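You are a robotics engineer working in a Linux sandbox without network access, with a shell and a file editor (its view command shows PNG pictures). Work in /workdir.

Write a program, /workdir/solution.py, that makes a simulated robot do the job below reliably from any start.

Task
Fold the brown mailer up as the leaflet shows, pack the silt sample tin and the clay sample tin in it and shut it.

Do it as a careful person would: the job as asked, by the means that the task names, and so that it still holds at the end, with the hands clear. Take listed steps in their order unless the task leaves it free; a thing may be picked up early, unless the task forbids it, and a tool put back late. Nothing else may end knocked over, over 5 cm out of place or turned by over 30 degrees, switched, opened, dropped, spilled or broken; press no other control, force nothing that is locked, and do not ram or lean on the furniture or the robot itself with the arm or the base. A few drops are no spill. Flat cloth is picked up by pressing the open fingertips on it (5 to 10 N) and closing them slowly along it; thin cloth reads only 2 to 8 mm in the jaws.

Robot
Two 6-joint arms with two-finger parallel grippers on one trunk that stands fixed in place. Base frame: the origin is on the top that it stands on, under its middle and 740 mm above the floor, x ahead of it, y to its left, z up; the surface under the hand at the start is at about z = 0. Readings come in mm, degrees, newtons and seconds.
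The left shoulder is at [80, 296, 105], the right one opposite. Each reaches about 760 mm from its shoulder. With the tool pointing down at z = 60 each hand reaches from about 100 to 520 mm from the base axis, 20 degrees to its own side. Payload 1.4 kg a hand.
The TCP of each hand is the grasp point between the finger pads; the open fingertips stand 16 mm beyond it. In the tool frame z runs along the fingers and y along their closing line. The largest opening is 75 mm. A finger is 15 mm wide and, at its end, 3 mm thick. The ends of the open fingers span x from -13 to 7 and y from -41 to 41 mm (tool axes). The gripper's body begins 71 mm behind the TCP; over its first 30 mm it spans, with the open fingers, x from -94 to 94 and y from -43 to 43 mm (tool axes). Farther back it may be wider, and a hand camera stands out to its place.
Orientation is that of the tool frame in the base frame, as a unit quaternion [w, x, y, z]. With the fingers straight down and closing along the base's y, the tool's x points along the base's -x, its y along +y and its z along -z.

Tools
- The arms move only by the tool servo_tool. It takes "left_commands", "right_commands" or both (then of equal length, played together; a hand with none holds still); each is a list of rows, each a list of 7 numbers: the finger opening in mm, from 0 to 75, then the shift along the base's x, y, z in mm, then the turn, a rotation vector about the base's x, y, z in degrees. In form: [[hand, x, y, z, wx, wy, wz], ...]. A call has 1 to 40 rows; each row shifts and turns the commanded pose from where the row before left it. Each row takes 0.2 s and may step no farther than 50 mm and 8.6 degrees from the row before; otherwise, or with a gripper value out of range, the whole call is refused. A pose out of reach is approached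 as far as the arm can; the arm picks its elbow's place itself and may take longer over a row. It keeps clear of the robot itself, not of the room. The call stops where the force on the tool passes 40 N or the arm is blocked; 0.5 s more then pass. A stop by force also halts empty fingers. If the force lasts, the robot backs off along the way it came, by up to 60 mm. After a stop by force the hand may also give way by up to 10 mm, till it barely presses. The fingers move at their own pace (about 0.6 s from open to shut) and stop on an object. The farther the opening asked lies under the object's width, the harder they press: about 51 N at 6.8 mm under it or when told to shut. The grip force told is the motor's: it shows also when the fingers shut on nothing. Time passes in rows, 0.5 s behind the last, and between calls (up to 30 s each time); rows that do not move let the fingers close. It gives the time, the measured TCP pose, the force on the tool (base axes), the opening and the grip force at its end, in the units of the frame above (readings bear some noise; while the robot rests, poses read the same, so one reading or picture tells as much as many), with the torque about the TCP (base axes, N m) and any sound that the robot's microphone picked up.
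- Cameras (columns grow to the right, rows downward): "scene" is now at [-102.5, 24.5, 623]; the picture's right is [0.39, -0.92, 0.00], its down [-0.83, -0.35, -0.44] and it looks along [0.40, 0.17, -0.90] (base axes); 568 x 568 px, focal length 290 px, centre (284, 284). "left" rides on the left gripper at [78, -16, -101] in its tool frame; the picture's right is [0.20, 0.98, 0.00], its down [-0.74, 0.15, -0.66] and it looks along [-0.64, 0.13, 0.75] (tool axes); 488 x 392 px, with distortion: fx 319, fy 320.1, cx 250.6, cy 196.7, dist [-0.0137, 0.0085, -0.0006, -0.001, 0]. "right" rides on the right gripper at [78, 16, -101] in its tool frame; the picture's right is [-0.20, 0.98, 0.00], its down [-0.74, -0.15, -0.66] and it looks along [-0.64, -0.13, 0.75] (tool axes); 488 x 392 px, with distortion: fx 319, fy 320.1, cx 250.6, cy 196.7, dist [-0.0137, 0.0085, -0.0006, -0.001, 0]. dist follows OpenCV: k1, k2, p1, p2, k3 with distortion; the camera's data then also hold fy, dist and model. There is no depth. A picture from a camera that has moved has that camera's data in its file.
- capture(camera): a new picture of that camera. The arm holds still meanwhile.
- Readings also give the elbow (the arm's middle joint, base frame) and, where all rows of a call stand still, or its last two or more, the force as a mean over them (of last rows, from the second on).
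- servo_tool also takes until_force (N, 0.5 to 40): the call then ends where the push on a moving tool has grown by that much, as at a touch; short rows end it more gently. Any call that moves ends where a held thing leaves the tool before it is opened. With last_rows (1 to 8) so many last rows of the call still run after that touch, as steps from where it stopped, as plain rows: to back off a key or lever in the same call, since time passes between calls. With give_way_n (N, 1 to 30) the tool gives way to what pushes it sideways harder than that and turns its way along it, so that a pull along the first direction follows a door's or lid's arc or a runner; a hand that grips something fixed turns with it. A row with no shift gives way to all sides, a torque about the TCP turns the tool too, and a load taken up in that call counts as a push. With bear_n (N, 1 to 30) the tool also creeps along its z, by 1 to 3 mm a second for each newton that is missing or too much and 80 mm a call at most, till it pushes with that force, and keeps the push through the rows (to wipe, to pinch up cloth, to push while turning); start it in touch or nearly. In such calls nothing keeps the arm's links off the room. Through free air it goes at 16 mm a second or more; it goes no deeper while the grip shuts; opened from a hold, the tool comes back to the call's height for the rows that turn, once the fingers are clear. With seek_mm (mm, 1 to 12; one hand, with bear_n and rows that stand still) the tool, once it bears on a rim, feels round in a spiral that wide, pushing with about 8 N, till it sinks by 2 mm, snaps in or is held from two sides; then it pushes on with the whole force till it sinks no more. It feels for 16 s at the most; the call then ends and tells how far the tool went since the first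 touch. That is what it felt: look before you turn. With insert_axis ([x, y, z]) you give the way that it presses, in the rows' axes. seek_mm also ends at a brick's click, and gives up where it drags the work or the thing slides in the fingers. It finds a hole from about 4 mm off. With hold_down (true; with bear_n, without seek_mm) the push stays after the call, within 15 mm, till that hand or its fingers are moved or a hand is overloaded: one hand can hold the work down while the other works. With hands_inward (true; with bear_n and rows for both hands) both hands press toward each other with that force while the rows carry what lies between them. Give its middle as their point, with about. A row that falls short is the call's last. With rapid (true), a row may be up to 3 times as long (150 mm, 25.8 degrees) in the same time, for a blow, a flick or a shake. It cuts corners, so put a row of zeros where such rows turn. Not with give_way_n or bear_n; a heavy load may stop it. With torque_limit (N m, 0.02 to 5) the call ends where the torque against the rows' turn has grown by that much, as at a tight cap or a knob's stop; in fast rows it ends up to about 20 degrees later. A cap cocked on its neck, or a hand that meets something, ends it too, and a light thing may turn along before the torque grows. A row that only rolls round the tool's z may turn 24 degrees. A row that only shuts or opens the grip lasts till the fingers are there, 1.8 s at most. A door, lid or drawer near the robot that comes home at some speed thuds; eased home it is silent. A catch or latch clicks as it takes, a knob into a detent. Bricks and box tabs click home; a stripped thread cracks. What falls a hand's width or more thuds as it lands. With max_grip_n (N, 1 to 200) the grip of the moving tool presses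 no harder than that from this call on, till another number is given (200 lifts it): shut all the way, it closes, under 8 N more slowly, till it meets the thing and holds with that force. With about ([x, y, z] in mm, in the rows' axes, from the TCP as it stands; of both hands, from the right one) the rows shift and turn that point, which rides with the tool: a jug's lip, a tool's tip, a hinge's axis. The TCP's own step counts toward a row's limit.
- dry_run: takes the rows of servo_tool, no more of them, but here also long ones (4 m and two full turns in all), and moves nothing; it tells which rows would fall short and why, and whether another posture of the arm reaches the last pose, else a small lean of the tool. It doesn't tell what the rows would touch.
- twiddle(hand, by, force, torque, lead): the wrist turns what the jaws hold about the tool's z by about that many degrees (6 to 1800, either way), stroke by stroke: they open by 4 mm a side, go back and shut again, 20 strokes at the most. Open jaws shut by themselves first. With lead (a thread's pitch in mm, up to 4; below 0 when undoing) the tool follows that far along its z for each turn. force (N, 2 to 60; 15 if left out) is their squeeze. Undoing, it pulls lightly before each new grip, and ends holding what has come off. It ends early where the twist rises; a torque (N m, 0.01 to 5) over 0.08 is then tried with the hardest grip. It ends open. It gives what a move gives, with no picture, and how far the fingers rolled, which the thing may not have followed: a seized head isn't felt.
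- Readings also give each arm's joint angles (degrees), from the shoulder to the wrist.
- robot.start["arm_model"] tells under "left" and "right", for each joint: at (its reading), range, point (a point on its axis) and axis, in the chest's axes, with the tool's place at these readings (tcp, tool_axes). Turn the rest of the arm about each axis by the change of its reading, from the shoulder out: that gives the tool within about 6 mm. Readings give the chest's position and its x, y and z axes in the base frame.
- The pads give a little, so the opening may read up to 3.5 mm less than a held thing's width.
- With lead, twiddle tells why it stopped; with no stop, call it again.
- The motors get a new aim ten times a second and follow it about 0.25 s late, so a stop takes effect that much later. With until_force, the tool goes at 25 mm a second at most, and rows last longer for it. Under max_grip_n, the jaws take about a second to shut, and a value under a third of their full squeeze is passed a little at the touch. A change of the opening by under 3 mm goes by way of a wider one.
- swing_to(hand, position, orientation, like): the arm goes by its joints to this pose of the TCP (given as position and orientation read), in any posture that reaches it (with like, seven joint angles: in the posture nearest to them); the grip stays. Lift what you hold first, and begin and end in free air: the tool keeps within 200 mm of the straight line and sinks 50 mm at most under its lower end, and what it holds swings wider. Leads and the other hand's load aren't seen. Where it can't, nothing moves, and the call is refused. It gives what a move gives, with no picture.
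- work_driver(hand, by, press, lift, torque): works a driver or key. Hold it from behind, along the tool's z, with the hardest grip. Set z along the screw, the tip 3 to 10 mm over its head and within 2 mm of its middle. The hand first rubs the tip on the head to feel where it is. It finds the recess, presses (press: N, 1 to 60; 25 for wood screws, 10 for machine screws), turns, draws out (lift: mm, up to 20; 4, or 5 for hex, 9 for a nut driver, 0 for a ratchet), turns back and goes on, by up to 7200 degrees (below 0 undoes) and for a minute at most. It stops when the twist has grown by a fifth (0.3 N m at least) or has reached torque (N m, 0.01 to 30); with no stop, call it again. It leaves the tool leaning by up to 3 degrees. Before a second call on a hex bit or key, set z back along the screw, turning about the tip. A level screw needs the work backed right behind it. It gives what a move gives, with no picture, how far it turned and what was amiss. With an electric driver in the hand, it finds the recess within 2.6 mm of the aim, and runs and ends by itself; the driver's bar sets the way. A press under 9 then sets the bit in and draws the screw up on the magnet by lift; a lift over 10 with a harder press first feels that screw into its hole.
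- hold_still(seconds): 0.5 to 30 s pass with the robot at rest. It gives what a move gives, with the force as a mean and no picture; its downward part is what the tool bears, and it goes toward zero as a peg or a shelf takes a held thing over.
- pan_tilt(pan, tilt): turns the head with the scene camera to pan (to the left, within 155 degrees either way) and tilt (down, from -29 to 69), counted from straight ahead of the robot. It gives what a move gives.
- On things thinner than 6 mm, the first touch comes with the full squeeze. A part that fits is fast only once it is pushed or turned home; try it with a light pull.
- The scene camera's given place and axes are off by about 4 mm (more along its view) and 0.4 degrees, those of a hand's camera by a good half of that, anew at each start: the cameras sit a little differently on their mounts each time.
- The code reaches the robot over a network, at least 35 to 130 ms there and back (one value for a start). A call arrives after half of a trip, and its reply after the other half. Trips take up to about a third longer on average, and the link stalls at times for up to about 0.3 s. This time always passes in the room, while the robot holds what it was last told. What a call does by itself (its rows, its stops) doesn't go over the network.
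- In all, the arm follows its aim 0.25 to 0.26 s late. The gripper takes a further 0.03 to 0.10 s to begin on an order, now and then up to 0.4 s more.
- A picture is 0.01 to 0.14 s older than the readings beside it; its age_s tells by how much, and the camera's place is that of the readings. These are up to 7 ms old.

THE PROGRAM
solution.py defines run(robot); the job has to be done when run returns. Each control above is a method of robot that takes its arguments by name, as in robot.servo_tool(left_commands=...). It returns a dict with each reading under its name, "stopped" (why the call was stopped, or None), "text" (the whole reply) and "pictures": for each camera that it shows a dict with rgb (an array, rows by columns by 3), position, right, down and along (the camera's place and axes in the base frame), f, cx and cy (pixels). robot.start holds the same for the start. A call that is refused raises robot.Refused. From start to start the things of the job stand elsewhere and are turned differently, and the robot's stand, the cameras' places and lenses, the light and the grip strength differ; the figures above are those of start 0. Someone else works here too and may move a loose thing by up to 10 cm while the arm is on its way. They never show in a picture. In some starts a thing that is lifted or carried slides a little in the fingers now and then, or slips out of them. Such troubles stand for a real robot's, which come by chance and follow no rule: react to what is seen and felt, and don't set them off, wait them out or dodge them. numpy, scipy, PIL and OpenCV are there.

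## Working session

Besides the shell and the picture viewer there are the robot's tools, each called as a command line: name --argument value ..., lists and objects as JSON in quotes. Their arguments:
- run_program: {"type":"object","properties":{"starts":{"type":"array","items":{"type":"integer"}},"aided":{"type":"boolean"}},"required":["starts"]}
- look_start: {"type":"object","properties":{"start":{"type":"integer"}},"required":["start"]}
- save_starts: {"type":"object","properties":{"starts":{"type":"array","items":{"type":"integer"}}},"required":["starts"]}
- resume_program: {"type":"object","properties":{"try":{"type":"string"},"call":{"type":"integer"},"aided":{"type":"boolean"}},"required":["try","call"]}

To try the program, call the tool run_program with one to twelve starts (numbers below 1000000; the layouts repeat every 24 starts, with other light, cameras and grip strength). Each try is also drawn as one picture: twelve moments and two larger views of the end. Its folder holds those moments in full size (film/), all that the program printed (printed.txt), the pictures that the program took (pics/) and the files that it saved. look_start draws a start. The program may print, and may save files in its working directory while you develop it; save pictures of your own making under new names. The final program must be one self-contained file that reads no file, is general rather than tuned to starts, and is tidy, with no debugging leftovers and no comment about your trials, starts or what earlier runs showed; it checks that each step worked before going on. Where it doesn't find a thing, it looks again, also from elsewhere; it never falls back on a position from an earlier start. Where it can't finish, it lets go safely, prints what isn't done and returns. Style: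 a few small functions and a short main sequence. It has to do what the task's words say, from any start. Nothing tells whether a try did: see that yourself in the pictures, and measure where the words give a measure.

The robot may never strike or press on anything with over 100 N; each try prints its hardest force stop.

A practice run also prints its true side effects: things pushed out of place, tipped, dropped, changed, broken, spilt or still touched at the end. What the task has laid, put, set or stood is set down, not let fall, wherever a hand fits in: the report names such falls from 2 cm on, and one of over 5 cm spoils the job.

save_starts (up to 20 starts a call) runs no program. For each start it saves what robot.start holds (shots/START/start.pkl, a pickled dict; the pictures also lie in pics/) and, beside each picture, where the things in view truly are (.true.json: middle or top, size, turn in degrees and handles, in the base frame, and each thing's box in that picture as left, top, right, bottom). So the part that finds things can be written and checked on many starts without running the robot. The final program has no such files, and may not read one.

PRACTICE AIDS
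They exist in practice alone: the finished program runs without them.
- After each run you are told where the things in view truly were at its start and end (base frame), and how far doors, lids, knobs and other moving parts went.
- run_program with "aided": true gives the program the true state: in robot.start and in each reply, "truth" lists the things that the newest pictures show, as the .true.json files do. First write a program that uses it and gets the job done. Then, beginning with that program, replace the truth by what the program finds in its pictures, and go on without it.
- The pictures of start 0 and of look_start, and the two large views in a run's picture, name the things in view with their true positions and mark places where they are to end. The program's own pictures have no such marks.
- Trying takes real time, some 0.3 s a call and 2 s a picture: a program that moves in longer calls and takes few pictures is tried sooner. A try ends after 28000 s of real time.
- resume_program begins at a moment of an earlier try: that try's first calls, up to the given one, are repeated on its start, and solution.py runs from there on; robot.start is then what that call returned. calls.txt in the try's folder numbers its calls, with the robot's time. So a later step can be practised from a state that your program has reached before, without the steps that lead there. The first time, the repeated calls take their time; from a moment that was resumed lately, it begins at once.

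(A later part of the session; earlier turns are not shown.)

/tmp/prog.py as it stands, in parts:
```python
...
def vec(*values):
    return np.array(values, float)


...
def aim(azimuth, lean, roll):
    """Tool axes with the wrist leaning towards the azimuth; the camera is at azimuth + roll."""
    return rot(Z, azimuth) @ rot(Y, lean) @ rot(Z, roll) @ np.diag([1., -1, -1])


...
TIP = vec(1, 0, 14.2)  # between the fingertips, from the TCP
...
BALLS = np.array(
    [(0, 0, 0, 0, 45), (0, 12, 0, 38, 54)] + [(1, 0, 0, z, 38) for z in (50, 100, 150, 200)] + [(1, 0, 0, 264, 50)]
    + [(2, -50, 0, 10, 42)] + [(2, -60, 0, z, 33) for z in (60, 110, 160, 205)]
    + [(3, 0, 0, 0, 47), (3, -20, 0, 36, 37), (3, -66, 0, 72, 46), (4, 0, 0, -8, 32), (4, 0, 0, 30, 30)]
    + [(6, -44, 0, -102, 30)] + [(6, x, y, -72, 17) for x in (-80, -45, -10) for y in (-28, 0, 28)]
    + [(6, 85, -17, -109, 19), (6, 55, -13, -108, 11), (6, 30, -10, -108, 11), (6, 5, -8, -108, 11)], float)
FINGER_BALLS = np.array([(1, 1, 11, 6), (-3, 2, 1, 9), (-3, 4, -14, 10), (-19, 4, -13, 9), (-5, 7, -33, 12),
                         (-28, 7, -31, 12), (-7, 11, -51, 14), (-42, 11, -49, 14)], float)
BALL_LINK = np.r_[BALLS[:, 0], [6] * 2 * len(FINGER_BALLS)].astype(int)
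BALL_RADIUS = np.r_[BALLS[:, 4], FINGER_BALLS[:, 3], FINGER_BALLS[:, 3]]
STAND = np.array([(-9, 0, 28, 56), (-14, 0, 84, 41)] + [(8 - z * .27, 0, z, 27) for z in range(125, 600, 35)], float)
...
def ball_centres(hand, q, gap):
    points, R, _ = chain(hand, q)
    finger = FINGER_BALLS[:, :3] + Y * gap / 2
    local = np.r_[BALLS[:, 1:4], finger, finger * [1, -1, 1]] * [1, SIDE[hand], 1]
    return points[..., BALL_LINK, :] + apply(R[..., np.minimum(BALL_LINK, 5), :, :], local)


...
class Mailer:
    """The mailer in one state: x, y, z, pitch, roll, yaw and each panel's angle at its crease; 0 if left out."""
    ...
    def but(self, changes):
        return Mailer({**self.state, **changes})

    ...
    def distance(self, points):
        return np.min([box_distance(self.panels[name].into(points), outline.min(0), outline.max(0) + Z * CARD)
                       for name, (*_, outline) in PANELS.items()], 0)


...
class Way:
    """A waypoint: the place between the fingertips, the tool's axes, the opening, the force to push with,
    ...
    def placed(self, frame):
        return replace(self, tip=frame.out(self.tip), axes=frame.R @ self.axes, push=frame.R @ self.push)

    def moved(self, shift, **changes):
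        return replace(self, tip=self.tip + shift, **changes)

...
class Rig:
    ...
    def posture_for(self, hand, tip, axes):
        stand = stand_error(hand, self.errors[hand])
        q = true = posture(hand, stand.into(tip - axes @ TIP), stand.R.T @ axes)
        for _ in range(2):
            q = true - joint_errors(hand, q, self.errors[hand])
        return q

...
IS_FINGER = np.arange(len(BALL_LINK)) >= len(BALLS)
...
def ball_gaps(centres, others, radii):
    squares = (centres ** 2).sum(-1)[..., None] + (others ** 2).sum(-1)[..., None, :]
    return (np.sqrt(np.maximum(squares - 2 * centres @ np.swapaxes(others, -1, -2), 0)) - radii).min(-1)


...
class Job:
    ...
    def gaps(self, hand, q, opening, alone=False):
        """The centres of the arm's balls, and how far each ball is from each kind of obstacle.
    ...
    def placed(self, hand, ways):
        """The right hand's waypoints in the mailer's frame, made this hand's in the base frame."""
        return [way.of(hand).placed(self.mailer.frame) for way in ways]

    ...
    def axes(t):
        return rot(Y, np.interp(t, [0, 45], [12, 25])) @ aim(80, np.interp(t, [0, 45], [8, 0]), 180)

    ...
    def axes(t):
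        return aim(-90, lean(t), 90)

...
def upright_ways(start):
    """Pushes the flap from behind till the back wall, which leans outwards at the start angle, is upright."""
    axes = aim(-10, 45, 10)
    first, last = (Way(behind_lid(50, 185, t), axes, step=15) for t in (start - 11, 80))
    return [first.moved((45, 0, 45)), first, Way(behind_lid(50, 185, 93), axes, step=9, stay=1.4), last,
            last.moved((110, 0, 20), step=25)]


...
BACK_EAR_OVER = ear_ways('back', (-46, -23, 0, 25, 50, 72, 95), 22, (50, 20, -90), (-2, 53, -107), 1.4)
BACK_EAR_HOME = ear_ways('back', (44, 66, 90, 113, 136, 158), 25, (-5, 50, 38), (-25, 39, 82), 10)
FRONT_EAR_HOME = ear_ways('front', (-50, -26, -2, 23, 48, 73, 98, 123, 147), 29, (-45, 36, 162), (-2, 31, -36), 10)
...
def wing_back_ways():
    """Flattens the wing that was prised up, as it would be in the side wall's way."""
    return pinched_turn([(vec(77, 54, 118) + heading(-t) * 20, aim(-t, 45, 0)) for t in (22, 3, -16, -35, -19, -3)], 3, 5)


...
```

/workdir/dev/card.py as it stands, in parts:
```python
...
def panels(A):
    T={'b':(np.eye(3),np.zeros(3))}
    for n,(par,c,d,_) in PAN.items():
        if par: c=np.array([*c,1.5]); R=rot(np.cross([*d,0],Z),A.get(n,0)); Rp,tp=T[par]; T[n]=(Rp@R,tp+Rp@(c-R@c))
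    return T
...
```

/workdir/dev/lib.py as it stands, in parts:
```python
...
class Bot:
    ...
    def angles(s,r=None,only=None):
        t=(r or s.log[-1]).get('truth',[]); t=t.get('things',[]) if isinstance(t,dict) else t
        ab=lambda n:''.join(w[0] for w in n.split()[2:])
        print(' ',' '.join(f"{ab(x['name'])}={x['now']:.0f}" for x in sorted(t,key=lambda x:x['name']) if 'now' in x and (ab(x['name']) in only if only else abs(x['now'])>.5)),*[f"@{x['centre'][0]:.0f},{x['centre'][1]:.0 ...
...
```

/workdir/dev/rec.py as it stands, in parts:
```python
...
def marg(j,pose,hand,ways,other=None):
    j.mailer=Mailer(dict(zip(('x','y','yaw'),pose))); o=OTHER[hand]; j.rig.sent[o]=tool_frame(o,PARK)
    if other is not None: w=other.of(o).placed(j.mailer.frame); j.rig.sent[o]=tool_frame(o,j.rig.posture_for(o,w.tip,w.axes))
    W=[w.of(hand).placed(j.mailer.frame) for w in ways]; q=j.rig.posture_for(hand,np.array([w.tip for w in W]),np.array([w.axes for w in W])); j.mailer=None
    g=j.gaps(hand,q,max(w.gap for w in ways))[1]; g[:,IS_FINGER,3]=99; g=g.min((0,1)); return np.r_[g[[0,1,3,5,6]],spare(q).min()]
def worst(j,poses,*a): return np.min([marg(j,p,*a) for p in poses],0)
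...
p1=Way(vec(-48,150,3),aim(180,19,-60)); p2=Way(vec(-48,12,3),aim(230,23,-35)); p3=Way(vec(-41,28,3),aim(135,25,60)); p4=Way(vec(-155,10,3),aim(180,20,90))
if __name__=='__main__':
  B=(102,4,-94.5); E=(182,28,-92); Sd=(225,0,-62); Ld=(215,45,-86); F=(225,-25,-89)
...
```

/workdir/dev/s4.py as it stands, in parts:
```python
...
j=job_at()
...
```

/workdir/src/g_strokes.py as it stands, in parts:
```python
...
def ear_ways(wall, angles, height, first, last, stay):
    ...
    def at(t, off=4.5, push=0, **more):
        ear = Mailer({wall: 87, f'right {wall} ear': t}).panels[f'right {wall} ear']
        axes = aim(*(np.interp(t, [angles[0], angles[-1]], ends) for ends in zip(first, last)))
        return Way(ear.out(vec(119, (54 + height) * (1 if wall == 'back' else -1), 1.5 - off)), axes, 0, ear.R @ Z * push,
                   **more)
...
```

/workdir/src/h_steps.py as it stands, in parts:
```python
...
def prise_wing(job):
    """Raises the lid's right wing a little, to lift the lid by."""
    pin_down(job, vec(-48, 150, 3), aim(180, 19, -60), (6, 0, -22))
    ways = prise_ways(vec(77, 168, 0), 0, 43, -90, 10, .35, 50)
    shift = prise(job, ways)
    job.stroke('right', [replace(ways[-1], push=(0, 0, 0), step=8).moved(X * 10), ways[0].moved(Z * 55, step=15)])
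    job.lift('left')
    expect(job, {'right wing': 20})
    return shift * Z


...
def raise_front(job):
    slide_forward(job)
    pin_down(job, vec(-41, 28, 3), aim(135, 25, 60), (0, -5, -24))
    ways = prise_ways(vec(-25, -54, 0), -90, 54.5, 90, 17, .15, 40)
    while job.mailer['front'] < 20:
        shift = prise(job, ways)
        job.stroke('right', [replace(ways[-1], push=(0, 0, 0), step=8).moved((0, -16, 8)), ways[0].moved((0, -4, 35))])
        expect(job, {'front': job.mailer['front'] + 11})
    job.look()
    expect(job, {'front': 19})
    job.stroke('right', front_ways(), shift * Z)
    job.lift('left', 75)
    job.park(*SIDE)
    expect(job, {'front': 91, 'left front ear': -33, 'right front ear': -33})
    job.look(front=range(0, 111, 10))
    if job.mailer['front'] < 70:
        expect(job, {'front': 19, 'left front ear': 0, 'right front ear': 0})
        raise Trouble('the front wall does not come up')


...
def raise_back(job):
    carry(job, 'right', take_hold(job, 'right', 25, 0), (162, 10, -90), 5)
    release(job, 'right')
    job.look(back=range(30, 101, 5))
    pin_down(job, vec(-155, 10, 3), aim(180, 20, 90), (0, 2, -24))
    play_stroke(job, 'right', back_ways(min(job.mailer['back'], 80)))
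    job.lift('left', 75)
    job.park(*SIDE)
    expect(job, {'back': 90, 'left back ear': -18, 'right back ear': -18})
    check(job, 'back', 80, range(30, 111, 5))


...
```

View /tmp/m.png

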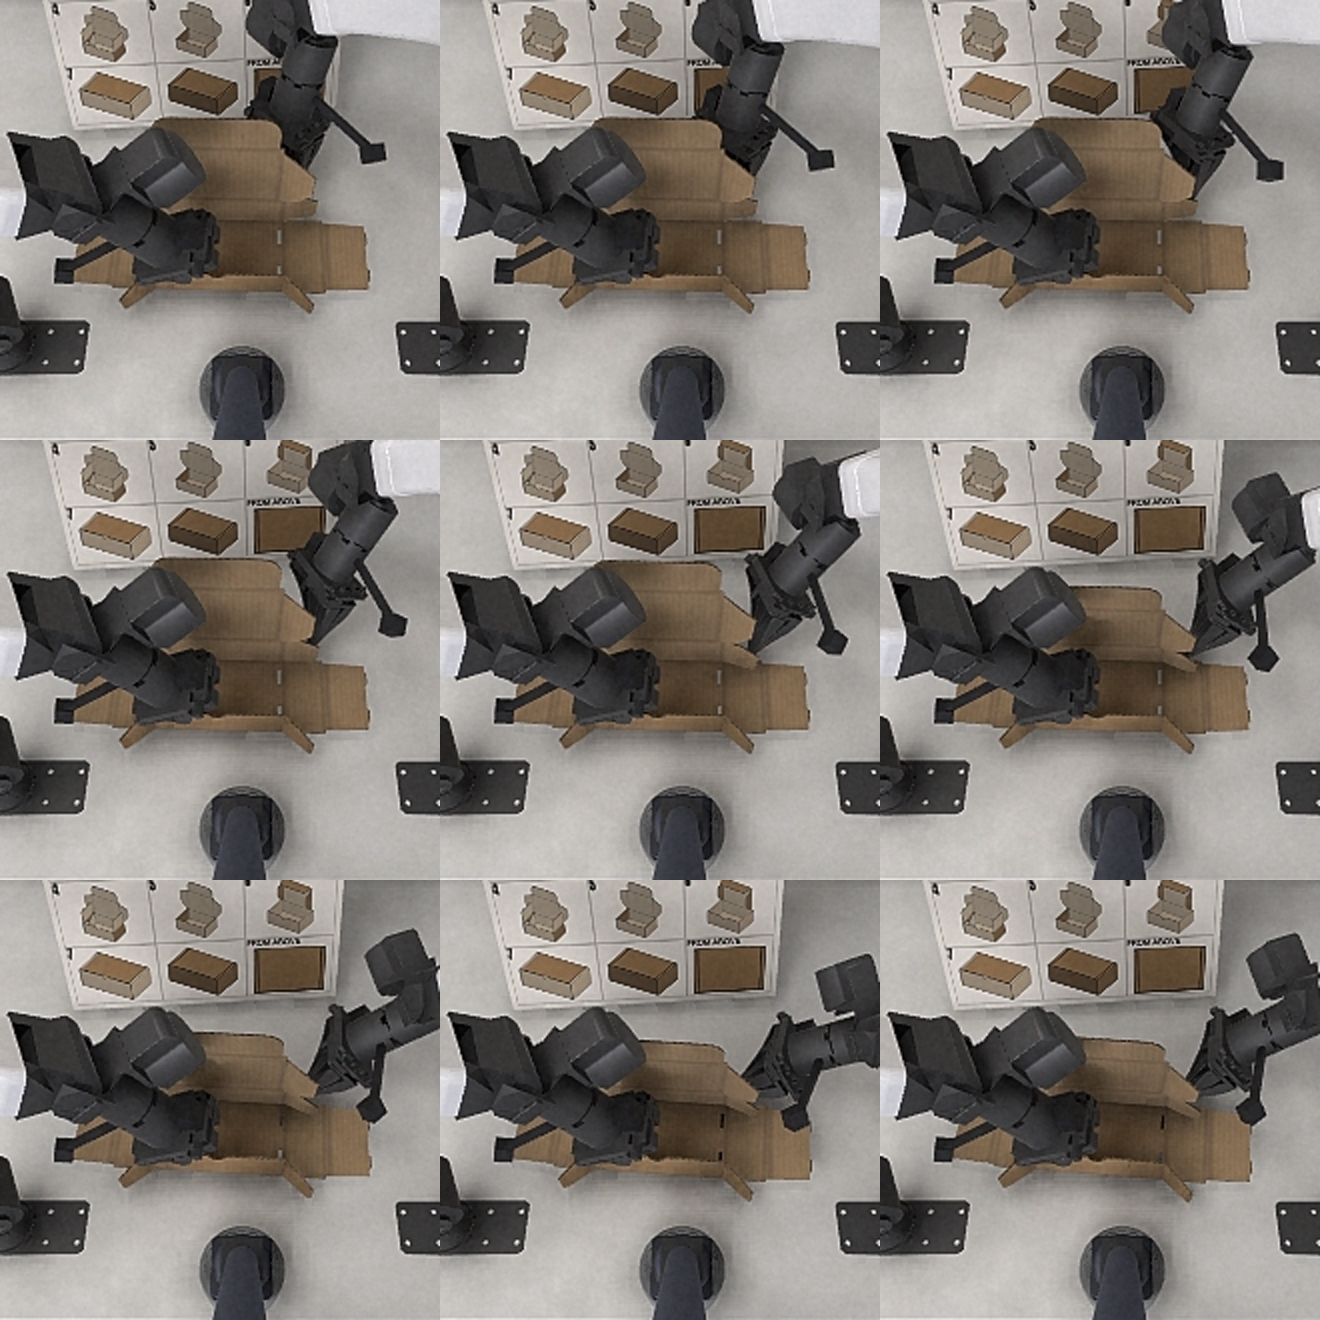

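```bash
cd /workdir/dev; cat design.py | head -60; sed -n 60,105p ../src/b_things.py; grep -n "def search_angle" -A22 ../src/c_vision.py; grep -n "def agreement" -A22 ../src/c_vision.py
```

```text
from exp import *
import coll,card,itertools
class W:
    """waypoint of one hand: tip place, tool axes, opening, force; A: panel angles then; skip: panels it is meant to touch"""
    def __init__(s,p,R,g=0,F=None,A=None,skip=(),step=6): s.p=np.array(p,float); s.R=R; s.g=g; s.F=F; s.A=A or {}; s.skip=skip; s.step=step
    def t(s): return (s.p,s.R,s.g,s.F)
def place(h,w,pos):
    Rm=rot(Z,pos[2] if len(pos)>2 else -90); R=Rm@w.R; return ik(h,np.array([*pos[:2],0])+Rm@w.p-R@TIP,R)
def margins(pos,ways,A0,leaf=395):
    """ways {h:[W]}; the shorter list stays at its last"""
    n=max(map(len,ways.values())); M={}; A=dict(A0)
    def put(k,v,i,*e):
        if v<M.get(k,(999,))[0]: M[k]=(round(float(v)),i,*e)
    for i in range(n):
        ws={h:w[min(i,len(w)-1)] for h,w in ways.items()}; Q={}
        for w in ws.values(): A.update(w.A)
        for h,w in ws.items():
            q,m=place(h,w,pos); Q[h]=q; put('j'+h[0],m,i,int(np.minimum(q-LO,HI-q).argmin()))
            for k,(d,at) in card.clear(h,w.p-w.R@TIP,w.R,round(w.g),A,w.skip).items(): put('c'+h[0],d,i,k,at)
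            C=coll.spheres(h,q,coll.S0[:,1:]); put('leaf',((leaf+.364*C[:,2]-C[:,0])*.94-coll.S0[:,4]+999*(C[:,2]>300)).min(),i)
            up=(coll.LK>=2)&(coll.LK<6); Rm=rot(Z,pos[2] if len(pos)>2 else -90); D=card.sdf((C[up]-[*pos[:2],0])@Rm,A); D['table']=C[up,2]
            for k,d in D.items(): put('arm',(d-coll.S0[up,4]).min(),i,h,k)
        for k,v in coll.gaps(Q).items(): put('s'+k[0],v,i)
    return M
def score(M): return min(v[0]*{'j':1.5,'c':2}.get(k[0],1) for k,v in M.items())
def brief(M,lim=25): return ' '.join(f'{k}={v}' for k,v in M.items() if v[0]<lim).replace(', ',',')
def scan(f,top=4,**P):
    R=[]
    for v in itertools.product(*P.values()):
        kw=dict(zip(P,v)); M=f(**kw); R.append((score(M),kw,M))
    for s,kw,M in sorted(R,key=lambda r:-r[0])[:top]: print(s,kw,brief(M))
def D(a): return np.array([np.cos(np.radians(a)),np.sin(np.radians(a)),0])
def flip(name,c,az,L,roll,side=0,end=25,N=11):
    c=np.array([*c,0.]); d=D(az); rad=lambda t:d*np.cos(np.radians(t))+Z*np.sin(np.radians(t)); R=lambda t:rot(d,side)@aim(az,1+(end-1)*min(t,120)/120,roll); k=(name,)
    w=[W(c+d*(L+8)+Z*45,R(0)),W(c+d*(L+8),R(0)),W(c+d*(L+2.5)-Z*2.5,R(0),0,-N*d,skip=k,step=2)]
    w+=[W(c+rad(t)*(L+2)-Z*.5,R(t),0,-N*f*rad(t)+3*rad(t+90),{name:t},k,3) for t,f in((8,1),(20,1),(35,.85),(50,.6))]
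    w+=[W(c+Z*1.5+rad(t)*L*r+rad(t-90)*4,R(t),0,f*rad(t+90)-n*rad(t),{name:t},k,4) for t,r,f,n in((72,.8,3,2),(95,.68,4,0),(120,.68,4,0),(140,.68,7,0))]
    return w+[W(c+Z*1.5+rad(t)*L*r+rad(t-90)*4,R(120),A={name:t},skip=k,step=10) for t,r in((120,.7),(95,.85))]+[W(c+d*10+Z*(L+18),R(60),A={name:80},step=20)]
COF=np.array([0,51.5,0])
def run_way(x,h,ws,dz=0,split=True,**kw):
    b=x.b; rows=[]
    for w in ws:
        new=b.line(h,[x.cmd(h,w.p+[0,0,dz],w.R,w.g,w.F)],w.step); keep=b.cmd[h],b.grip[h]
        if split: b.play({h:new},**kw); x.show(h,' '.join(f'{k}:{v}' for k,v in w.A.items()))
        else: rows+=[(keep,new)]; b.cmd[h]=new[-1][:2]; b.grip[h]=w.g
    if rows: b.cmd[h],b.grip[h]=rows[0][0]; b.play({h:sum((r[1] for r in rows),[])},**kw); x.show(h)
def reach(x,ws):
    for h in ws: x.b.mem['bias'+h]=0
    x.b.play({h:x.b.jline(h,*x.cmd(h,w.p,w.R,w.g)) for h,w in ws.items()})
def up(x,hs=H,z=45):
    x.b.play({h:x.b.line(h,[(x.b.pose(h)[0]+[0,0,5],x.b.pose(h)[1]),(x.b.pose(h)[0]+[0,0,z],)]) for h in hs})
def push(x,h,e,n,dist,lean=18,deep=4):
    e=np.array([*e,0.]); n=D(n); r=e-COF; w=np.cross(r,n)[2]/123**2; v=n+w*np.cross(Z,r); w/=np.linalg.norm(v); v=unit(v)
    P=[e-n*3]; K=int(dist/10)+1
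    for k in range(K): P.append(P[-1]+rot(Z,np.degrees(w*dist*(k+.5)/K))@v*dist/K)
    m=unit(P[-1]-P[0]); az=np.degrees(np.arctan2(m[1],m[0])); S=e-n*12; a=np.degrees(w*dist)
    R=choose2(x,{h:[(abs(da)*.2,(da,roll),[(p,ray(az+da,lean,roll)) for p in (S,P[-1],S+Z*45,P[-1]+Z*45)]) for da in (0,-30,30) for roll in range(0,360,30)]})[h][0][1]
    reach(x,{h:W(S+Z*45,R)}); z=land(x,{h:(S[:2],R)})[h]
    x.path(h,[(p+Z*(z-deep*min(1,k/2)-1),R,0,m*3-Z*2) for k,p in enumerate(P)],5); x.show(h); print('  wanted',P[-1])
    o=x.o+x.R@(P[-1]-rot(Z,a)@P[0]); goal=[*o[:2],rv(x.R)[2]+a]; up(x,[h]); x.b.snap('scene'); print('  expected',np.array(goal)); x.sync(goal); x.b.angles()
        self.pose, self.panels = vec(self['x'], self['y'], self['yaw']), {}
        for name, (parent, crease, axis, _) in PANELS.items():
            R = rot(axis, self[name])
            self.panels[name] = self.panels.get(parent, self.frame) @ Frame(crease - R @ crease, R)

    def __getitem__(self, name):
        return self.state.get(name, 0.)

    def but(self, changes):
        return Mailer({**self.state, **changes})

    def at(self, pose):
        return self.but(dict(zip(('x', 'y', 'yaw'), pose)))

    def misses(self, pose):
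        return pose_misses(self.pose, pose)

    def is_near(self, pose, slack):
        return (np.abs(self.misses(pose)) < slack).all()

    def place(self, points, panels):
        """Where points of the flat blank are now."""
        frames = self.panels.values()
        return apply(np.array([f.R for f in frames])[panels], points) + np.array([f.p for f in frames])[panels]

    def solids(self):
        """The corners of each panel's two faces."""
        return [self.panels[name].out(np.array([outline, outline + Z * CARD])) for name, (*_, outline) in PANELS.items()]

    def distance(self, points):
        return np.min([box_distance(self.panels[name].into(points), outline.min(0), outline.max(0) + Z * CARD)
                       for name, (*_, outline) in PANELS.items()], 0)


def box_distance(points, low, high):
    return norm(points - np.clip(points, low, high))


def leaflet_distance(leaflet, points):
    """From the wedge that holds the sheet and its prop."""
    local = leaflet.into(points)
    beyond = np.stack([np.abs(local[..., 0]) - 210, local[..., 1] - 193, local[..., 2] - 265,
                       SHEET.into(local)[..., 2]], -1)
    return np.where(beyond.max(-1) > 0, norm(np.maximum(beyond, 0)), beyond.max(-1))


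85:def search_angle(picture, mailer, name, angles):
86-    """The mailer with this panel at the angle that agrees best; a tie goes to the angle that was expected."""
87-    tried = [mailer.but({name: angle}) for angle in (mailer[name], *angles)]
88-    return max(tried, key=lambda m: agreement(picture, m)[0] - .3 * abs(m[name] - mailer[name]))
89-
90-
91-@dataclass
92-class Edges:
93-    """Points of the blank's outline, and the places and directions in which a picture shows them."""
94-    points: np.ndarray
95-    panels: np.ndarray
96-    pixels: np.ndarray
97-    normals: np.ndarray
98-    expected: int
99-
100-    def misses(self, picture, mailer, camera=None):
101-        return ((picture.project(mailer.place(self.points, self.panels), camera) - self.pixels) * self.normals).sum(1)
102-
103-
104-def outline_samples(picture, mailer):
105-    """The edge points on the silhouette: their numbers, places in the blank, pixels and outward normals."""
106-    under, over, ahead = (mailer.place(EDGE_POINT + d, EDGE_PANEL) for d in (0, Z * CARD, EDGE_ALONG))
107-    raised = under[:, 2] > 10
60:def agreement(picture, mailer):
61-    """How many more pixels within the mailer's silhouette are brown than not, and how many are seen."""
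62-    seen = silhouette(picture.clear.shape, [picture.project(s) for s in mailer.solids()]) * picture.clear
63-    return (seen * picture.brown).sum(), seen.sum()
64-
65-
66-def search_pose(picture, mailer, reach, turns, cell=3):
67-    """The mailer shifted by up to reach and turned by one of the turns so that it covers the brown best."""
68-    size, pad = 300 // cell, reach // cell
69-    steps = np.arange(-size - pad, size + pad + 1) * cell
70-    ground = mailer.frame.p * [1, 1, 0] + np.dstack([*np.meshgrid(steps, steps), np.full((len(steps),) * 2, CARD)])
71-    evidence = picture.sample(picture.brown * picture.clear, picture.project(ground))
72-    best = None
73-    for turn in turns:
74-        shadows = [picture.on_plane(picture.project(s), CARD) - mailer.frame.p
75-                   for s in mailer.but({'yaw': mailer['yaw'] + turn}).solids()]
76-        inside = silhouette((2 * size + 1,) * 2, [s[..., :2] / cell + size for s in shadows])
77-        template = 1.7 * inside - .7 * cv2.dilate(inside, np.ones((15, 15)))
78-        _, score, _, (i, j) = cv2.minMaxLoc(cv2.matchTemplate(evidence, template, cv2.TM_CCORR))
79-        if best is None or score > best[0]:
80-            best = score, {'x': mailer['x'] + (i - pad) * cell, 'y': mailer['y'] + (j - pad) * cell,
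81-                           'yaw': wrap(mailer['yaw'] + turn)}
82-    return mailer.but(best[1])
```

```bash
cd /workdir/dev; cat > tt.py <<'E'
from rec import *
R=(('over','right',BACK_EAR_OVER,H),('home','right',BACK_EAR_HOME,H),('fear','right',FRONT_EAR_HOME,H),('upright','right',upright_ways(72),H),('wingb','right',wing_back_ways(),H),('holdE','left',up(H),None))
for p in itertools.product((182,200,218),(15,28,45),(-100,-92,-84)):
    M=np.array([marg(j,p,h,w,o) for n,h,w,o in R])
    print(p,'own',M[:,0].min().round(),R[M[:,0].argmin()][0],'leaf',M[:,3].min().round(),'wall',M[:,4],'joint',M[:,5])
for W in (BACK_EAR_HOME,FRONT_EAR_HOME): print(np.array([marg(j,(182,28,-92),'right',[w],H) for w in W]).T)
E
python3 tt.py
```

```text
(182, 15, -100) own 1.0 fear leaf 51.0 wall [ 74. -64. -30.  36. -20.  38.] joint [ 7.  9. 23. 23. 20. 33.]
(182, 15, -92) own 17.0 fear leaf 36.0 wall [ 97. -23. -36.  51.  13.  34.] joint [16. 12. 17. 20. 13. 33.]
(182, 15, -84) own -15.0 fear leaf 20.0 wall [114.  17. -62.  68.  41.  34.] joint [11. 15. 11. 16.  5. 33.]
(182, 28, -100) own 3.0 fear leaf 53.0 wall [ 73. -57. -16.  42. -20.  29.] joint [ 7. 10. 25. 25. 22. 32.]
(182, 28, -92) own 15.0 holdE leaf 37.0 wall [ 98. -23. -24.  57.  10.  23.] joint [16. 13. 19. 23. 16. 31.]
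(182, 28, -84) own -4.0 fear leaf 22.0 wall [116.  18. -46.  73.  38.  22.] joint [11. 17. 13. 19.  7. 31.]
(182, 45, -100) own -14.0 fear leaf 55.0 wall [ 76. -44.   2.  50. -16.  17.] joint [ 8. 11. 28. 29. 26. 30.]
(182, 45, -92) own 5.0 fear leaf 39.0 wall [101. -17.  -7.  65.  10.  10.] joint [16. 15. 21. 26. 18. 29.]
(182, 45, -84) own -3.0 holdE leaf 24.0 wall [120.  18. -25.  81.  37.   7.] joint [10. 19. 10. 22.  9. 28.]
(200, 15, -100) own 6.0 fear leaf 34.0 wall [ 87. -41. -26.  48.  -2.  50.] joint [10. 11. 22. 23. 19. 35.]
(200, 15, -92) own 9.0 fear leaf 19.0 wall [106.   1. -35.  63.  29.  44.] joint [14. 14. 16. 20. 11. 34.]
(200, 15, -84) own -22.0 fear leaf 3.0 wall [120.  35. -70.  79.  54.  43.] joint [ 9. 12.  7. 16.  3. 34.]
(200, 28, -100) own -8.0 fear leaf 35.0 wall [ 87. -37. -12.  54.  -3.  41.] joint [11. 12. 24. 26. 22. 33.]
(200, 28, -92) own 19.0 fear leaf 20.0 wall [107.  -1. -18.  68.  26.  34.] joint [14. 15. 17. 23. 13. 32.]
(200, 28, -84) own -9.0 fear leaf 4.0 wall [123.  37. -53.  84.  52.  31.] joint [ 9. 18.  5. 19.  5. 32.]
(200, 45, -100) own -25.0 fear leaf 37.0 wall [ 90. -28.   5.  62.  -1.  31.] joint [12. 13. 26. 29. 25. 31.]
(200, 45, -92) own 2.0 fear leaf 22.0 wall [110.   2.   1.  76.  25.  22.] joint [14. 17. 19. 26. 16. 30.]
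(200, 45, -84) own 8.0 fear leaf 6.0 wall [127.  37. -30.  91.  50.  18.] joint [ 8. 21.  3. 22.  7. 30.]
(218, 15, -100) own -0.0 fear leaf 17.0 wall [ 97. -18. -17.  60.  15.  62.] joint [14. 13. 20. 24. 18. 37.]
(218, 15, -92) own 2.0 fear leaf 2.0 wall [112.  22. -36.  74.  43.  55.] joint [12. 16. 14. 21.  9. 36.]
(218, 15, -84) own -20.0 fear leaf -14.0 wall [125.  51. -73.  90.  66.  52.] joint [ 6. 10. -3. 16.  1. 35.]
(218, 28, -100) own -14.0 fear leaf 18.0 wall [ 98. -16.  -5.  65.  13.  54.] joint [14. 14. 22. 27. 20. 35.]
(218, 28, -92) own 15.0 fear leaf 3.0 wall [114.  20. -19.  79.  40.  46.] joint [12. 17. 15. 23. 11. 34.]
(218, 28, -84) own -7.0 fear leaf -13.0 wall [128.  53. -55.  95.  64.  42.] joint [ 6. 15. -4. 18.  2. 33.]
(218, 45, -100) own -31.0 fear leaf 20.0 wall [101.  -9.  11.  72.  14.  46.] joint [15. 15. 25. 30. 23. 33.]
(218, 45, -92) own 6.0 fear leaf 4.0 wall [118.  21.   3.  86.  39.  36.] joint [12. 19. 13. 26. 14. 32.]
(218, 45, -84) own 7.0 fear leaf -11.0 wall [132.  53. -32. 102.  63.  30.] joint [ 5. 21. -5. 21.  4. 31.]
[[ 68.  53.  51.  49.  54.  63.  70.  70.  69.  50.  66.]
 [153. 116. 107.  89.  70.  53.  38.  30.  45.  81. 109.]
 [ 59.  29.  29.  40.  52.  60.  60.  61.  60.  45.  75.]
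 [170. 143. 148. 158. 166. 169. 167. 162. 168. 162. 178.]
 [ 34.  28.  20.   1.   0.  15.  36.  56.  25.  -2. -23.]
 [ 20.  14.  14.  13.  15.  17.  21.  24.  19.  14.  18.]]
[[ 46.  23.  29.  29.  29.  38.  48.  39.  26.  28.  48.  25.  41.  30.]
 [128. 114. 118. 117. 116.  90.  63.  50.  35.  22.  17.  27.  51.  81.]
 [ 70.  31.  31.  37.  51.  70.  75.  75.  72.  77.  85.  74.  76.  99.]
 [319. 283. 278. 269. 258. 245. 233. 224. 221. 221. 201. 222. 225. 240.]
 [ 54.  64.  52.  29.   4. -13.  -9.  12.  39.  62.  77.  55.   9. -24.]
 [ 30.  23.  21.  19.  19.  20.  23.  27.  32.  35.  37.  34.  26.  27.]]
```

```bash
cd /workdir/dev; cat > earopt.py <<'E'
from rec import *
from scipy.optimize import minimize
def ears(wall, angles, heights, first, last, leave):
    def at(t, off=4.5):
        ear = Mailer({wall: 87, f'right {wall} ear': t}).panels[f'right {wall} ear']
        *turn,height=(np.interp(t, [angles[0], angles[-1]], ends) for ends in zip((*first,heights[0]), (*last,heights[1])))
        return Way(ear.out(vec(119, (54 + height) * (1 if wall == 'back' else -1), 1.5 - off)), aim(*turn))
    beside, rest = at(angles[0], 15), angles[-1] * .57
    return [(beside.moved(beside.axes[:, 2] * -48),None), (beside,None), *((at(t),t) for t in angles), (at(rest - 14),None), (at(rest - 14).moved(leave),None)]
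TIPB=np.zeros(len(BALL_LINK),bool); TIPB[[len(BALLS),len(BALLS)+8]]=True
def card(ways,ear,states):
    out=[]
    for k,(w,t) in enumerate(ways):
        m=states[0 if k<2 else 1]
        if t is not None: m=m.but({ear:max(t,states[0][ear])})
        L=np.r_[BALLS[:,1:4],FINGER_BALLS[:,:3],FINGER_BALLS[:,:3]*[1,-1,1]]*[1,-1,1]; k6=BALL_LINK==6
        C=w.tip+(L[k6]-TIP)@w.axes.T; d=m.distance(C)-BALL_RADIUS[k6]; f=IS_FINGER[k6]&~TIPB[k6]
        out.append((d[~IS_FINGER[k6]].min(), d[f].min()))
    return np.array(out)
base={'front':90,'back':88,'right front ear':-38,'right back ear':-13,'right wing':30}
M=lambda **k:Mailer({**base,**{a.replace('_',' '):b for a,b in k.items()}})
SP={'over':('back',(-46, -23, 0, 25, 50, 72, 95),(8,22),(50, 20, -90), (-2, 53, -107),(M(),M(right_back_ear=48))),
    'home':('back',(44, 66, 90, 113, 136, 158),(25,25),(-5, 50, 38), (-25, 39, 82),(M(right_back_ear=48),M(right_back_ear=92))),
    'fear':('front',(-50, -26, -2, 23, 48, 73, 98, 123, 147),(20,29),(-45, 36, 162), (-2, 31, -36),(M(right_back_ear=92),M(right_back_ear=92,right_front_ear=90)))}
def ev(n,x,pose,poses=None):
    wall,ang,hs,_,_,st=SP[n]; W=ears(wall,ang,hs,x[:3],x[3:6],(x[6],x[7],36))
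    m=worst(j,poses or [pose],'right',[w for w,_ in W],H); c=card(W,f'right {wall} ear',st).min(0); return np.r_[m,c]
if __name__=='__main__':
  import sys
  pose=eval(sys.argv[1]); poses=[np.add(pose,d) for d in ((8,0,3),(-6,0,-3),(0,-6,2),(0,6,-2))]
  for n in sys.argv[2:]:
    x0=np.r_[SP[n][3],SP[n][4],25,0]; m0=ev(n,x0,pose,poses); print(n,'now',x0,m0)
    want=np.r_[12,14,12,15,14,9,min(m0[6],10),min(m0[7],0)]; wt=np.r_[1,1,1,1,1,2,2,4]
    def f(x): return ((np.maximum(want-ev(n,x,pose,poses),0)*wt)**2).sum()+(((x-x0)/[12,6,25,12,6,25,15,15])**2).sum()
    r=minimize(f,x0,method='Powell',options=dict(xtol=.1,ftol=.01,maxfev=700)); print(n,'new',r.x,ev(n,r.x,pose,poses),round(r.fun,1))
E
(timeout 500 python3 earopt.py "(190,28,-91)" over home > /tmp/o1.txt &  timeout 500 python3 earopt.py "(190,28,-91)" fear; wait); cat /tmp/o1.txt
```

```text
fear now [-45  36 162  -2  31 -36  25   0] [  6.  17.  22. 183. -34.  13.   3.  -5.]
fear new [-57.  35. 183. -23.  30. -33.   5.  -0.] [  1.  14.  25. 189.   7.  10.   3.  -7.] 210.3
over now [  50   20  -90   -2   53 -107   25    0] [ 51. 133.  20.  10.  94.  14.  10.  -2.]
over new [  48.   19.  -88.   -2.   53. -107.   25.    0.] [ 51. 132.  20.  15.  94.  14.  10.  -2.] 0.1
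home now [ -5  50  38 -25  39  82  25   0] [ 47.  30.  29. 112. -31.  13.   5.  -4.]
home new [  7.  49.  30. -32.  36.  80. -56.  -1.] [62. 14. 28. 95.  8. 13.  2. -2.] 102.4
```

```bash
cd /workdir/dev; cat > earopt2.py <<'E'
from earopt import *
import sys
pose=eval(sys.argv[1]); poses=[np.add(pose,d) for d in ((6,-3,2.5),(-5,3,-2.5))]; n=sys.argv[2]; rng=np.random.default_rng(int(sys.argv[3]))
x0=np.r_[SP[n][3],SP[n][4],0,0]; m0=ev(n,x0,pose,poses); print(n,'now',x0,m0)
want=np.r_[14,16,12,15,16,10,min(m0[6]+2,10),min(m0[7]+1,0)]; wt=np.r_[1,1,1,1,1,2,2,4]
def f(x): return ((np.maximum(want-ev(n,x,pose,poses),0)*wt)**2).sum()+(((x-x0)/[16,8,35,16,8,35,6,6])**2).sum()
mu,C=x0*1.,np.diag(np.array([15,8,30,15,8,30,8,8.])**2)
for it in range(22):
    X_=rng.multivariate_normal(mu,C,110); v=np.array([f(x) for x in X_]); e=X_[np.argsort(v)[:14]]; C=.5*C+.5*((e-mu).T@(e-mu))/14; mu=e.mean(0)
print(n,'new',mu,ev(n,mu,pose,poses),round(f(mu),1))
E
(timeout 560 python3 earopt2.py "(188,28,-91)" home 0 > /tmp/o1.txt &  timeout 560 python3 earopt2.py "(188,28,-91)" fear 0; wait); cat /tmp/o1.txt
```

```text
fear now [-45  36 162  -2  31 -36   0   0] [  6.  17.  22. 187. -32.  13.   3.  -5.]
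fear new [-58.  40. 183. -26.  32. -31.  -6.   2.] [  3.  17.  16. 197.   8.  17.   5.  -7.] 289.6
home now [ -5  50  38 -25  39  82   0   0] [ 48.  30.  29. 118. -16.  13.   5.  -4.]
home new [  8.  54.  25. -23.  33. 100.  -6.   5.] [55. 32. 13. 98.  9. 10.  3. -3.] 120.0
```

```bash
cd /workdir/dev; cat > earopt3.py <<'E'
from earopt import *
import sys
n='fear'; rng=np.random.default_rng(int(sys.argv[1]))
x0=np.r_[SP[n][3],SP[n][4],0,0,195,40,-95]
def E(x):
    poses=[np.add(x[8:],d) for d in ((6,-3,2.5),(-5,3,-2.5))]; h=worst(j,poses,'left',up(H),None); return np.r_[ev(n,x,None,poses),h[0],h[4]]
want=np.r_[14,16,12,15,18,10,5,-4,10,16]; wt=np.r_[1,1,1,1,1,2,2,4,1,1]
def f(x): return ((np.maximum(want-E(x),0)*wt)**2).sum()+(((x-x0)/[12,6,25,12,6,25,6,6,20,20,10])**2).sum()+max(0,x[8]-218)**2
mu,C=x0*1.,np.diag(np.array([12,6,25,12,6,25,6,6.,15,15,6])**2)
for it in range(24):
    X_=rng.multivariate_normal(mu,C,110); v=np.array([f(x) for x in X_]); e=X_[np.argsort(v)[:16]]; C=.6*C+.4*((e-mu).T@(e-mu))/16; mu=e.mean(0)
print(n,'new',mu,E(mu),round(f(mu),1))
E
cat > tt.py <<'E'
from earopt import *
X_={n:np.r_[SP[n][3],SP[n][4],0,0] for n in SP}
for p in itertools.product((182,190),(22,34),(-90,-88,-86,-84)):
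    poses=[np.add(p,d) for d in ((6,-3,2.5),(-5,3,-2.5))]
    print(p,*[ev(n,X_[n],p,poses)[[0,3,4,5]] for n in ('over','home')],*[worst(j,poses,*a)[[0,3,4,5]] for a in (('right',wing_back_ways(),H),('left',up(H),None))])
E
(timeout 560 python3 earopt3.py 0 > /tmp/o1.txt &  python3 tt.py; timeout 500 python3 earopt3.py 1; wait); cat /tmp/o1.txt
```

```text
(182, 22, -90) [52. 18. 94. 14.] [ 45. 120. -22.  12.] [43. 97.  4.  9.] [ 14. 242.  23.  31.]
(182, 22, -88) [60. 14. 99. 15.] [ 48. 112. -15.  13.] [48. 91. 11.  7.] [ 10. 243.  22.  31.]
(182, 22, -86) [ 69.   9. 104.  13.] [ 52. 103.  -8.  14.] [52. 85. 19.  5.] [  7. 244.  22.  31.]
(182, 22, -84) [ 78.   5. 108.  12.] [55. 95. -0. 11.] [58. 80. 26.  3.] [  5. 245.  22.  31.]
(182, 34, -90) [53. 19. 95. 15.] [ 49. 118. -15.  13.] [50. 99.  3. 10.] [ 10. 242.  13.  29.]
(182, 34, -88) [ 62.  15. 101.  14.] [ 52. 109.  -9.  14.] [53. 93. 10.  8.] [  6. 243.  12.  29.]
(182, 34, -86) [ 70.  11. 106.  13.] [ 55. 101.  -2.  15.] [58. 87. 17.  6.] [  3. 244.  12.  29.]
(182, 34, -84) [ 79.   6. 110.  11.] [59. 93.  5. 16.] [63. 82. 24.  4.] [ -0. 245.  12.  29.]
(190, 22, -90) [58. 10. 98. 15.] [ 48. 113. -14.  13.] [48. 89. 11.  8.] [ 20. 234.  27.  32.]
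(190, 22, -88) [ 67.   6. 103.  14.] [ 51. 105.  -7.  14.] [52. 83. 19.  6.] [ 16. 236.  27.  31.]
(190, 22, -86) [ 76.   2. 108.  12.] [55. 96.  1. 14.] [57. 78. 26.  4.] [ 13. 237.  26.  31.]
(190, 22, -84) [ 85.  -3. 112.  11.] [58. 88.  8. 10.] [63. 72. 33.  2.] [ 10. 238.  26.  31.]
(190, 34, -90) [ 60.  11. 100.  15.] [ 52. 111.  -7.  14.] [54. 91. 10.  9.] [ 16. 234.  18.  30.]
(190, 34, -88) [ 68.   7. 105.  13.] [ 55. 102.  -1.  15.] [58. 85. 17.  7.] [ 12. 236.  17.  30.]
(190, 34, -86) [ 77.   3. 110.  12.] [59. 94.  6. 16.] [63. 79. 24.  5.] [  8. 237.  16.  30.]
(190, 34, -84) [ 85.  -2. 114.  10.] [62. 86. 13. 15.] [68. 74. 31.  3.] [  5. 238.  16.  30.]
fear new [-52.  40. 187. -16.  31. -33.  -3.   3. 189.  36. -95.] [  2.  19.  14. 196.   9.  10.   5.  -6.  24.  19.] 300.4
fear new [-53.  40. 188. -16.  31. -32.  -4.  -4. 188.  36. -94.] [  2.  18.  15. 196.   9.  10.   6.  -6.  22.  18.] 300.3
```

```bash
cd /workdir/dev; cat > tt.py <<'E'
from earopt import *
n='fear'; wall,ang,hs,a,b,st=SP[n]
for pose,x in (((182,28,-92),np.r_[a,b]),((215,45,-95),np.r_[a,b]),((189,36,-95),vec(-52,40,187,-16,31,-33))):
  W=ears(wall,ang,hs,x[:3],x[3:6],(0,0,36)); m=Mailer(dict(zip(('x','y','yaw'),pose))); c=card(W,'right front ear',st); print(pose)
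  for (w,t),cc in zip(W,c):
    w=w.placed(m.frame); q=j.rig.posture_for('right',w.tip,w.axes); C=ball_centres('right',q,0); g=j.gaps('right',q,0)[1]; k=g[:,0].argmin()
    s=ball_gaps(C,STAND[:,:3],STAND[:,3])-BALL_RADIUS
    print(t,q,'own',g[k,0].round(),k,BALL_LINK[k],'stand',s[k].round(),'wall',g[:,6].min().round(),g[:,6].argmin(),cc)
E
python3 tt.py
```

```text
(182, 28, -92)
None [129. -19. 147.  49. 126. -77.] own 41.0 21 6 stand 98.0 wall 57.0 6 [85. 27.]
None [119. -14. 154.  31. 125. -89.] own 23.0 14 3 stand 23.0 wall 70.0 6 [40. 11.]
-50 [119. -17. 156.  31. 125. -89.] own 28.0 21 6 stand 82.0 wall 58.0 6 [40.  2.]
-26 [116. -23. 157.  31. 122. -75.] own 28.0 21 6 stand 83.0 wall 34.0 6 [40. -1.]
-2 [108. -29. 158.  29. 118. -64.] own 27.0 24 6 stand 104.0 wall 7.0 6 [44.  3.]
23 [ 97. -32. 156.  28. 110. -56.] own 35.0 24 6 stand 107.0 wall -11.0 6 [48.  2.]
48 [ 85. -31. 153.  26. 101. -46.] own 48.0 18 6 stand 48.0 wall -7.0 6 [49. -0.]
73 [ 76. -27. 149.  25.  93. -33.] own 37.0 27 6 stand 191.0 wall 14.0 6 [38. -2.]
98 [ 69. -21. 144.  25.  87. -19.] own 25.0 27 6 stand 166.0 wall 40.0 6 [23. -3.]
123 [ 65. -16. 140.  25.  82.  -2.] own 27.0 27 6 stand 135.0 wall 62.0 6 [18. -5.]
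147 [ 62. -12. 138.  26.  78.  15.] own 48.0 27 6 stand 106.0 wall 77.0 6 [ 3. -5.]
None [ 77. -27. 149.  25.  94. -35.] own 39.0 27 6 stand 193.0 wall 10.0 6 [40.  4.]
None [ 77. -30. 142.  35.  94. -35.] own 47.0 27 6 stand 204.0 wall 1.0 6 [41. 20.]
(215, 45, -95)
None [117. -18. 146.  43. 125. -88.] own 10.0 14 3 stand 10.0 wall 54.0 6 [85. 27.]
None [109. -11. 152.  24. 123. -98.] own -9.0 14 3 stand -9.0 wall 79.0 6 [40. 11.]
-50 [108. -14. 154.  25. 123. -99.] own 1.0 14 3 stand 1.0 wall 66.0 6 [40.  2.]
-26 [105. -19. 155.  24. 120. -84.] own 11.0 20 6 stand 11.0 wall 45.0 6 [40. -1.]
-2 [ 98. -23. 155.  23. 115. -72.] own 22.0 20 6 stand 22.0 wall 25.0 6 [44.  3.]
23 [ 88. -25. 153.  22. 108. -61.] own 42.0 18 6 stand 42.0 wall 16.0 6 [48.  2.]
48 [ 79. -23. 150.  21.  99. -49.] own 53.0 18 6 stand 53.0 wall 26.0 6 [49. -0.]
73 [ 70. -19. 144.  22.  92. -35.] own 61.0 27 6 stand 189.0 wall 47.0 6 [38. -2.]
98 [ 65. -14. 139.  23.  86. -20.] own 52.0 27 6 stand 164.0 wall 71.0 6 [23. -3.]
123 [ 61.  -9. 135.  24.  81.  -2.] own 54.0 27 6 stand 132.0 wall 91.0 6 [18. -5.]
147 [ 59.  -6. 132.  25.  78.  15.] own 73.0 27 6 stand 103.0 wall 104.0 6 [ 3. -5.]
None [ 71. -20. 145.  22.  93. -37.] own 63.0 27 6 stand 192.0 wall 44.0 6 [40.  4.]
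None [ 71. -23. 138.  31.  93. -37.] own 74.0 27 6 stand 203.0 wall 32.0 6 [41. 20.]
(189, 36, -95)
None [129. -10. 143.  51. 130. -89.] own 29.0 26 6 stand 29.0 wall 90.0 6 [86. 30.]
None [ 120.   -6.  151.   33.  130. -101.] own 13.0 26 6 stand 13.0 wall 103.0 6 [39. 12.]
-50 [ 119.   -9.  153.   33.  130. -102.] own 22.0 26 6 stand 22.0 wall 92.0 6 [41.  2.]
-26 [118. -12. 154.  31. 128. -82.] own 19.0 14 3 stand 19.0 wall 76.0 6 [43. -1.]
-2 [112. -17. 155.  28. 125. -67.] own 11.0 14 3 stand 11.0 wall 54.0 6 [47.  4.]
23 [103. -22. 154.  26. 120. -54.] own 16.0 14 3 stand 16.0 wall 33.0 6 [51.  4.]
48 [ 93. -23. 151.  24. 113. -41.] own 28.0 18 6 stand 28.0 wall 25.0 6 [51.  1.]
73 [ 83. -21. 147.  23. 105. -26.] own 28.0 27 6 stand 172.0 wall 33.0 6 [47. -2.]
98 [ 75. -18. 143.  23.  98.  -9.] own 20.0 27 6 stand 141.0 wall 49.0 6 [33. -4.]
123 [ 70. -15. 139.  23.  93.  11.] own 37.0 27 6 stand 103.0 wall 65.0 6 [23. -6.]
147 [ 67. -13. 138.  24.  89.  31.] own 68.0 27 6 stand 68.0 wall 74.0 6 [ 5. -6.]
None [ 84. -22. 148.  23. 106. -28.] own 30.0 27 6 stand 175.0 wall 32.0 6 [47.  3.]
None [ 84. -25. 141.  33. 106. -28.] own 47.0 27 6 stand 186.0 wall 19.0 6 [51. 19.]
```

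```bash
cd /workdir/dev; cat > earopt4.py <<'E'
from earopt import *
import sys
def ears(wall, angles, heights, turns):
    def at(t, off=4.5):
        ear = Mailer({wall: 87, f'right {wall} ear': t}).panels[f'right {wall} ear']
        *turn,height=(np.interp(t, np.linspace(angles[0], angles[-1],3), keys) for keys in (*turns.T,heights))
        return Way(ear.out(vec(119, (54 + height) * (1 if wall == 'back' else -1), 1.5 - off)), aim(*turn))
    beside, rest = at(angles[0], 15), angles[-1] * .57
    return [(beside.moved(beside.axes[:, 2] * -48),None), (beside,None), *((at(t),t) for t in angles), (at(rest - 14),None), (at(rest - 14).moved(Z*36),None)]
def ev(n,x,poses):
    wall,ang,hs,_,_,st=SP[n]; W=ears(wall,ang,(hs[0],np.mean(hs),hs[1]),x.reshape(3,3))
    m=worst(j,poses,'right',[w for w,_ in W],H); c=card(W,f'right {wall} ear',st).min(0); return np.r_[m,c]
if __name__=='__main__':
  pose=eval(sys.argv[1]); poses=[np.add(pose,d) for d in ((6,-3,2.5),(-5,3,-2.5))]; n=sys.argv[2]; rng=np.random.default_rng(int(sys.argv[3]))
  a,b=np.array(SP[n][3:5]); x0=np.r_[a,(a+b)/2,b]; m0=ev(n,x0,poses); print(n,'now',x0,m0)
  want=np.r_[14,16,15,15,20,10,min(m0[6]+2,10),min(m0[7]+1,0)]; wt=np.r_[1,1,1,1,1,2,2,4]; sc=np.array([14,7,30]*3)
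  def f(x): return ((np.maximum(want-ev(n,x,poses),0)*wt)**2).sum()+(((x-x0)/sc)**2).sum()
  mu,C=x0*1.,np.diag(sc**2.)
  for it in range(26):
    X_=rng.multivariate_normal(mu,C,110); v=np.array([f(x) for x in X_]); e=X_[np.argsort(v)[:14]]; C=.6*C+.4*((e-mu).T@(e-mu))/14; mu=e.mean(0)
  print(n,'new',mu,ev(n,mu,poses),round(f(mu),1))
E
(timeout 560 python3 earopt4.py "(184,28,-91)" home 0 > /tmp/o1.txt &  timeout 560 python3 earopt4.py "(184,28,-91)" fear 0; wait); cat /tmp/o1.txt
```

```text
fear now [-45.  36. 162. -24.  34.  63.  -2.  31. -36.] [  8.  17.  22. 191. -32.  13.   3.  -5.]
fear new [-56.  41. 179. -49.  20. 126.  25.  37. -27.] [  5.  20.  14. 185.  15.  16.   7.  -4.] 116.8
home now [ -5.  50.  38. -15.  44.  60. -25.  39.  82.] [ 46.  30.  29. 122. -20.  13.   5.  -4.]
home new [  1.  42.  45. -43.  16. 135. -20.  45.  78.] [ 59.  15.  53. 109.  16.  11.   5.  -5.] 130.1
```

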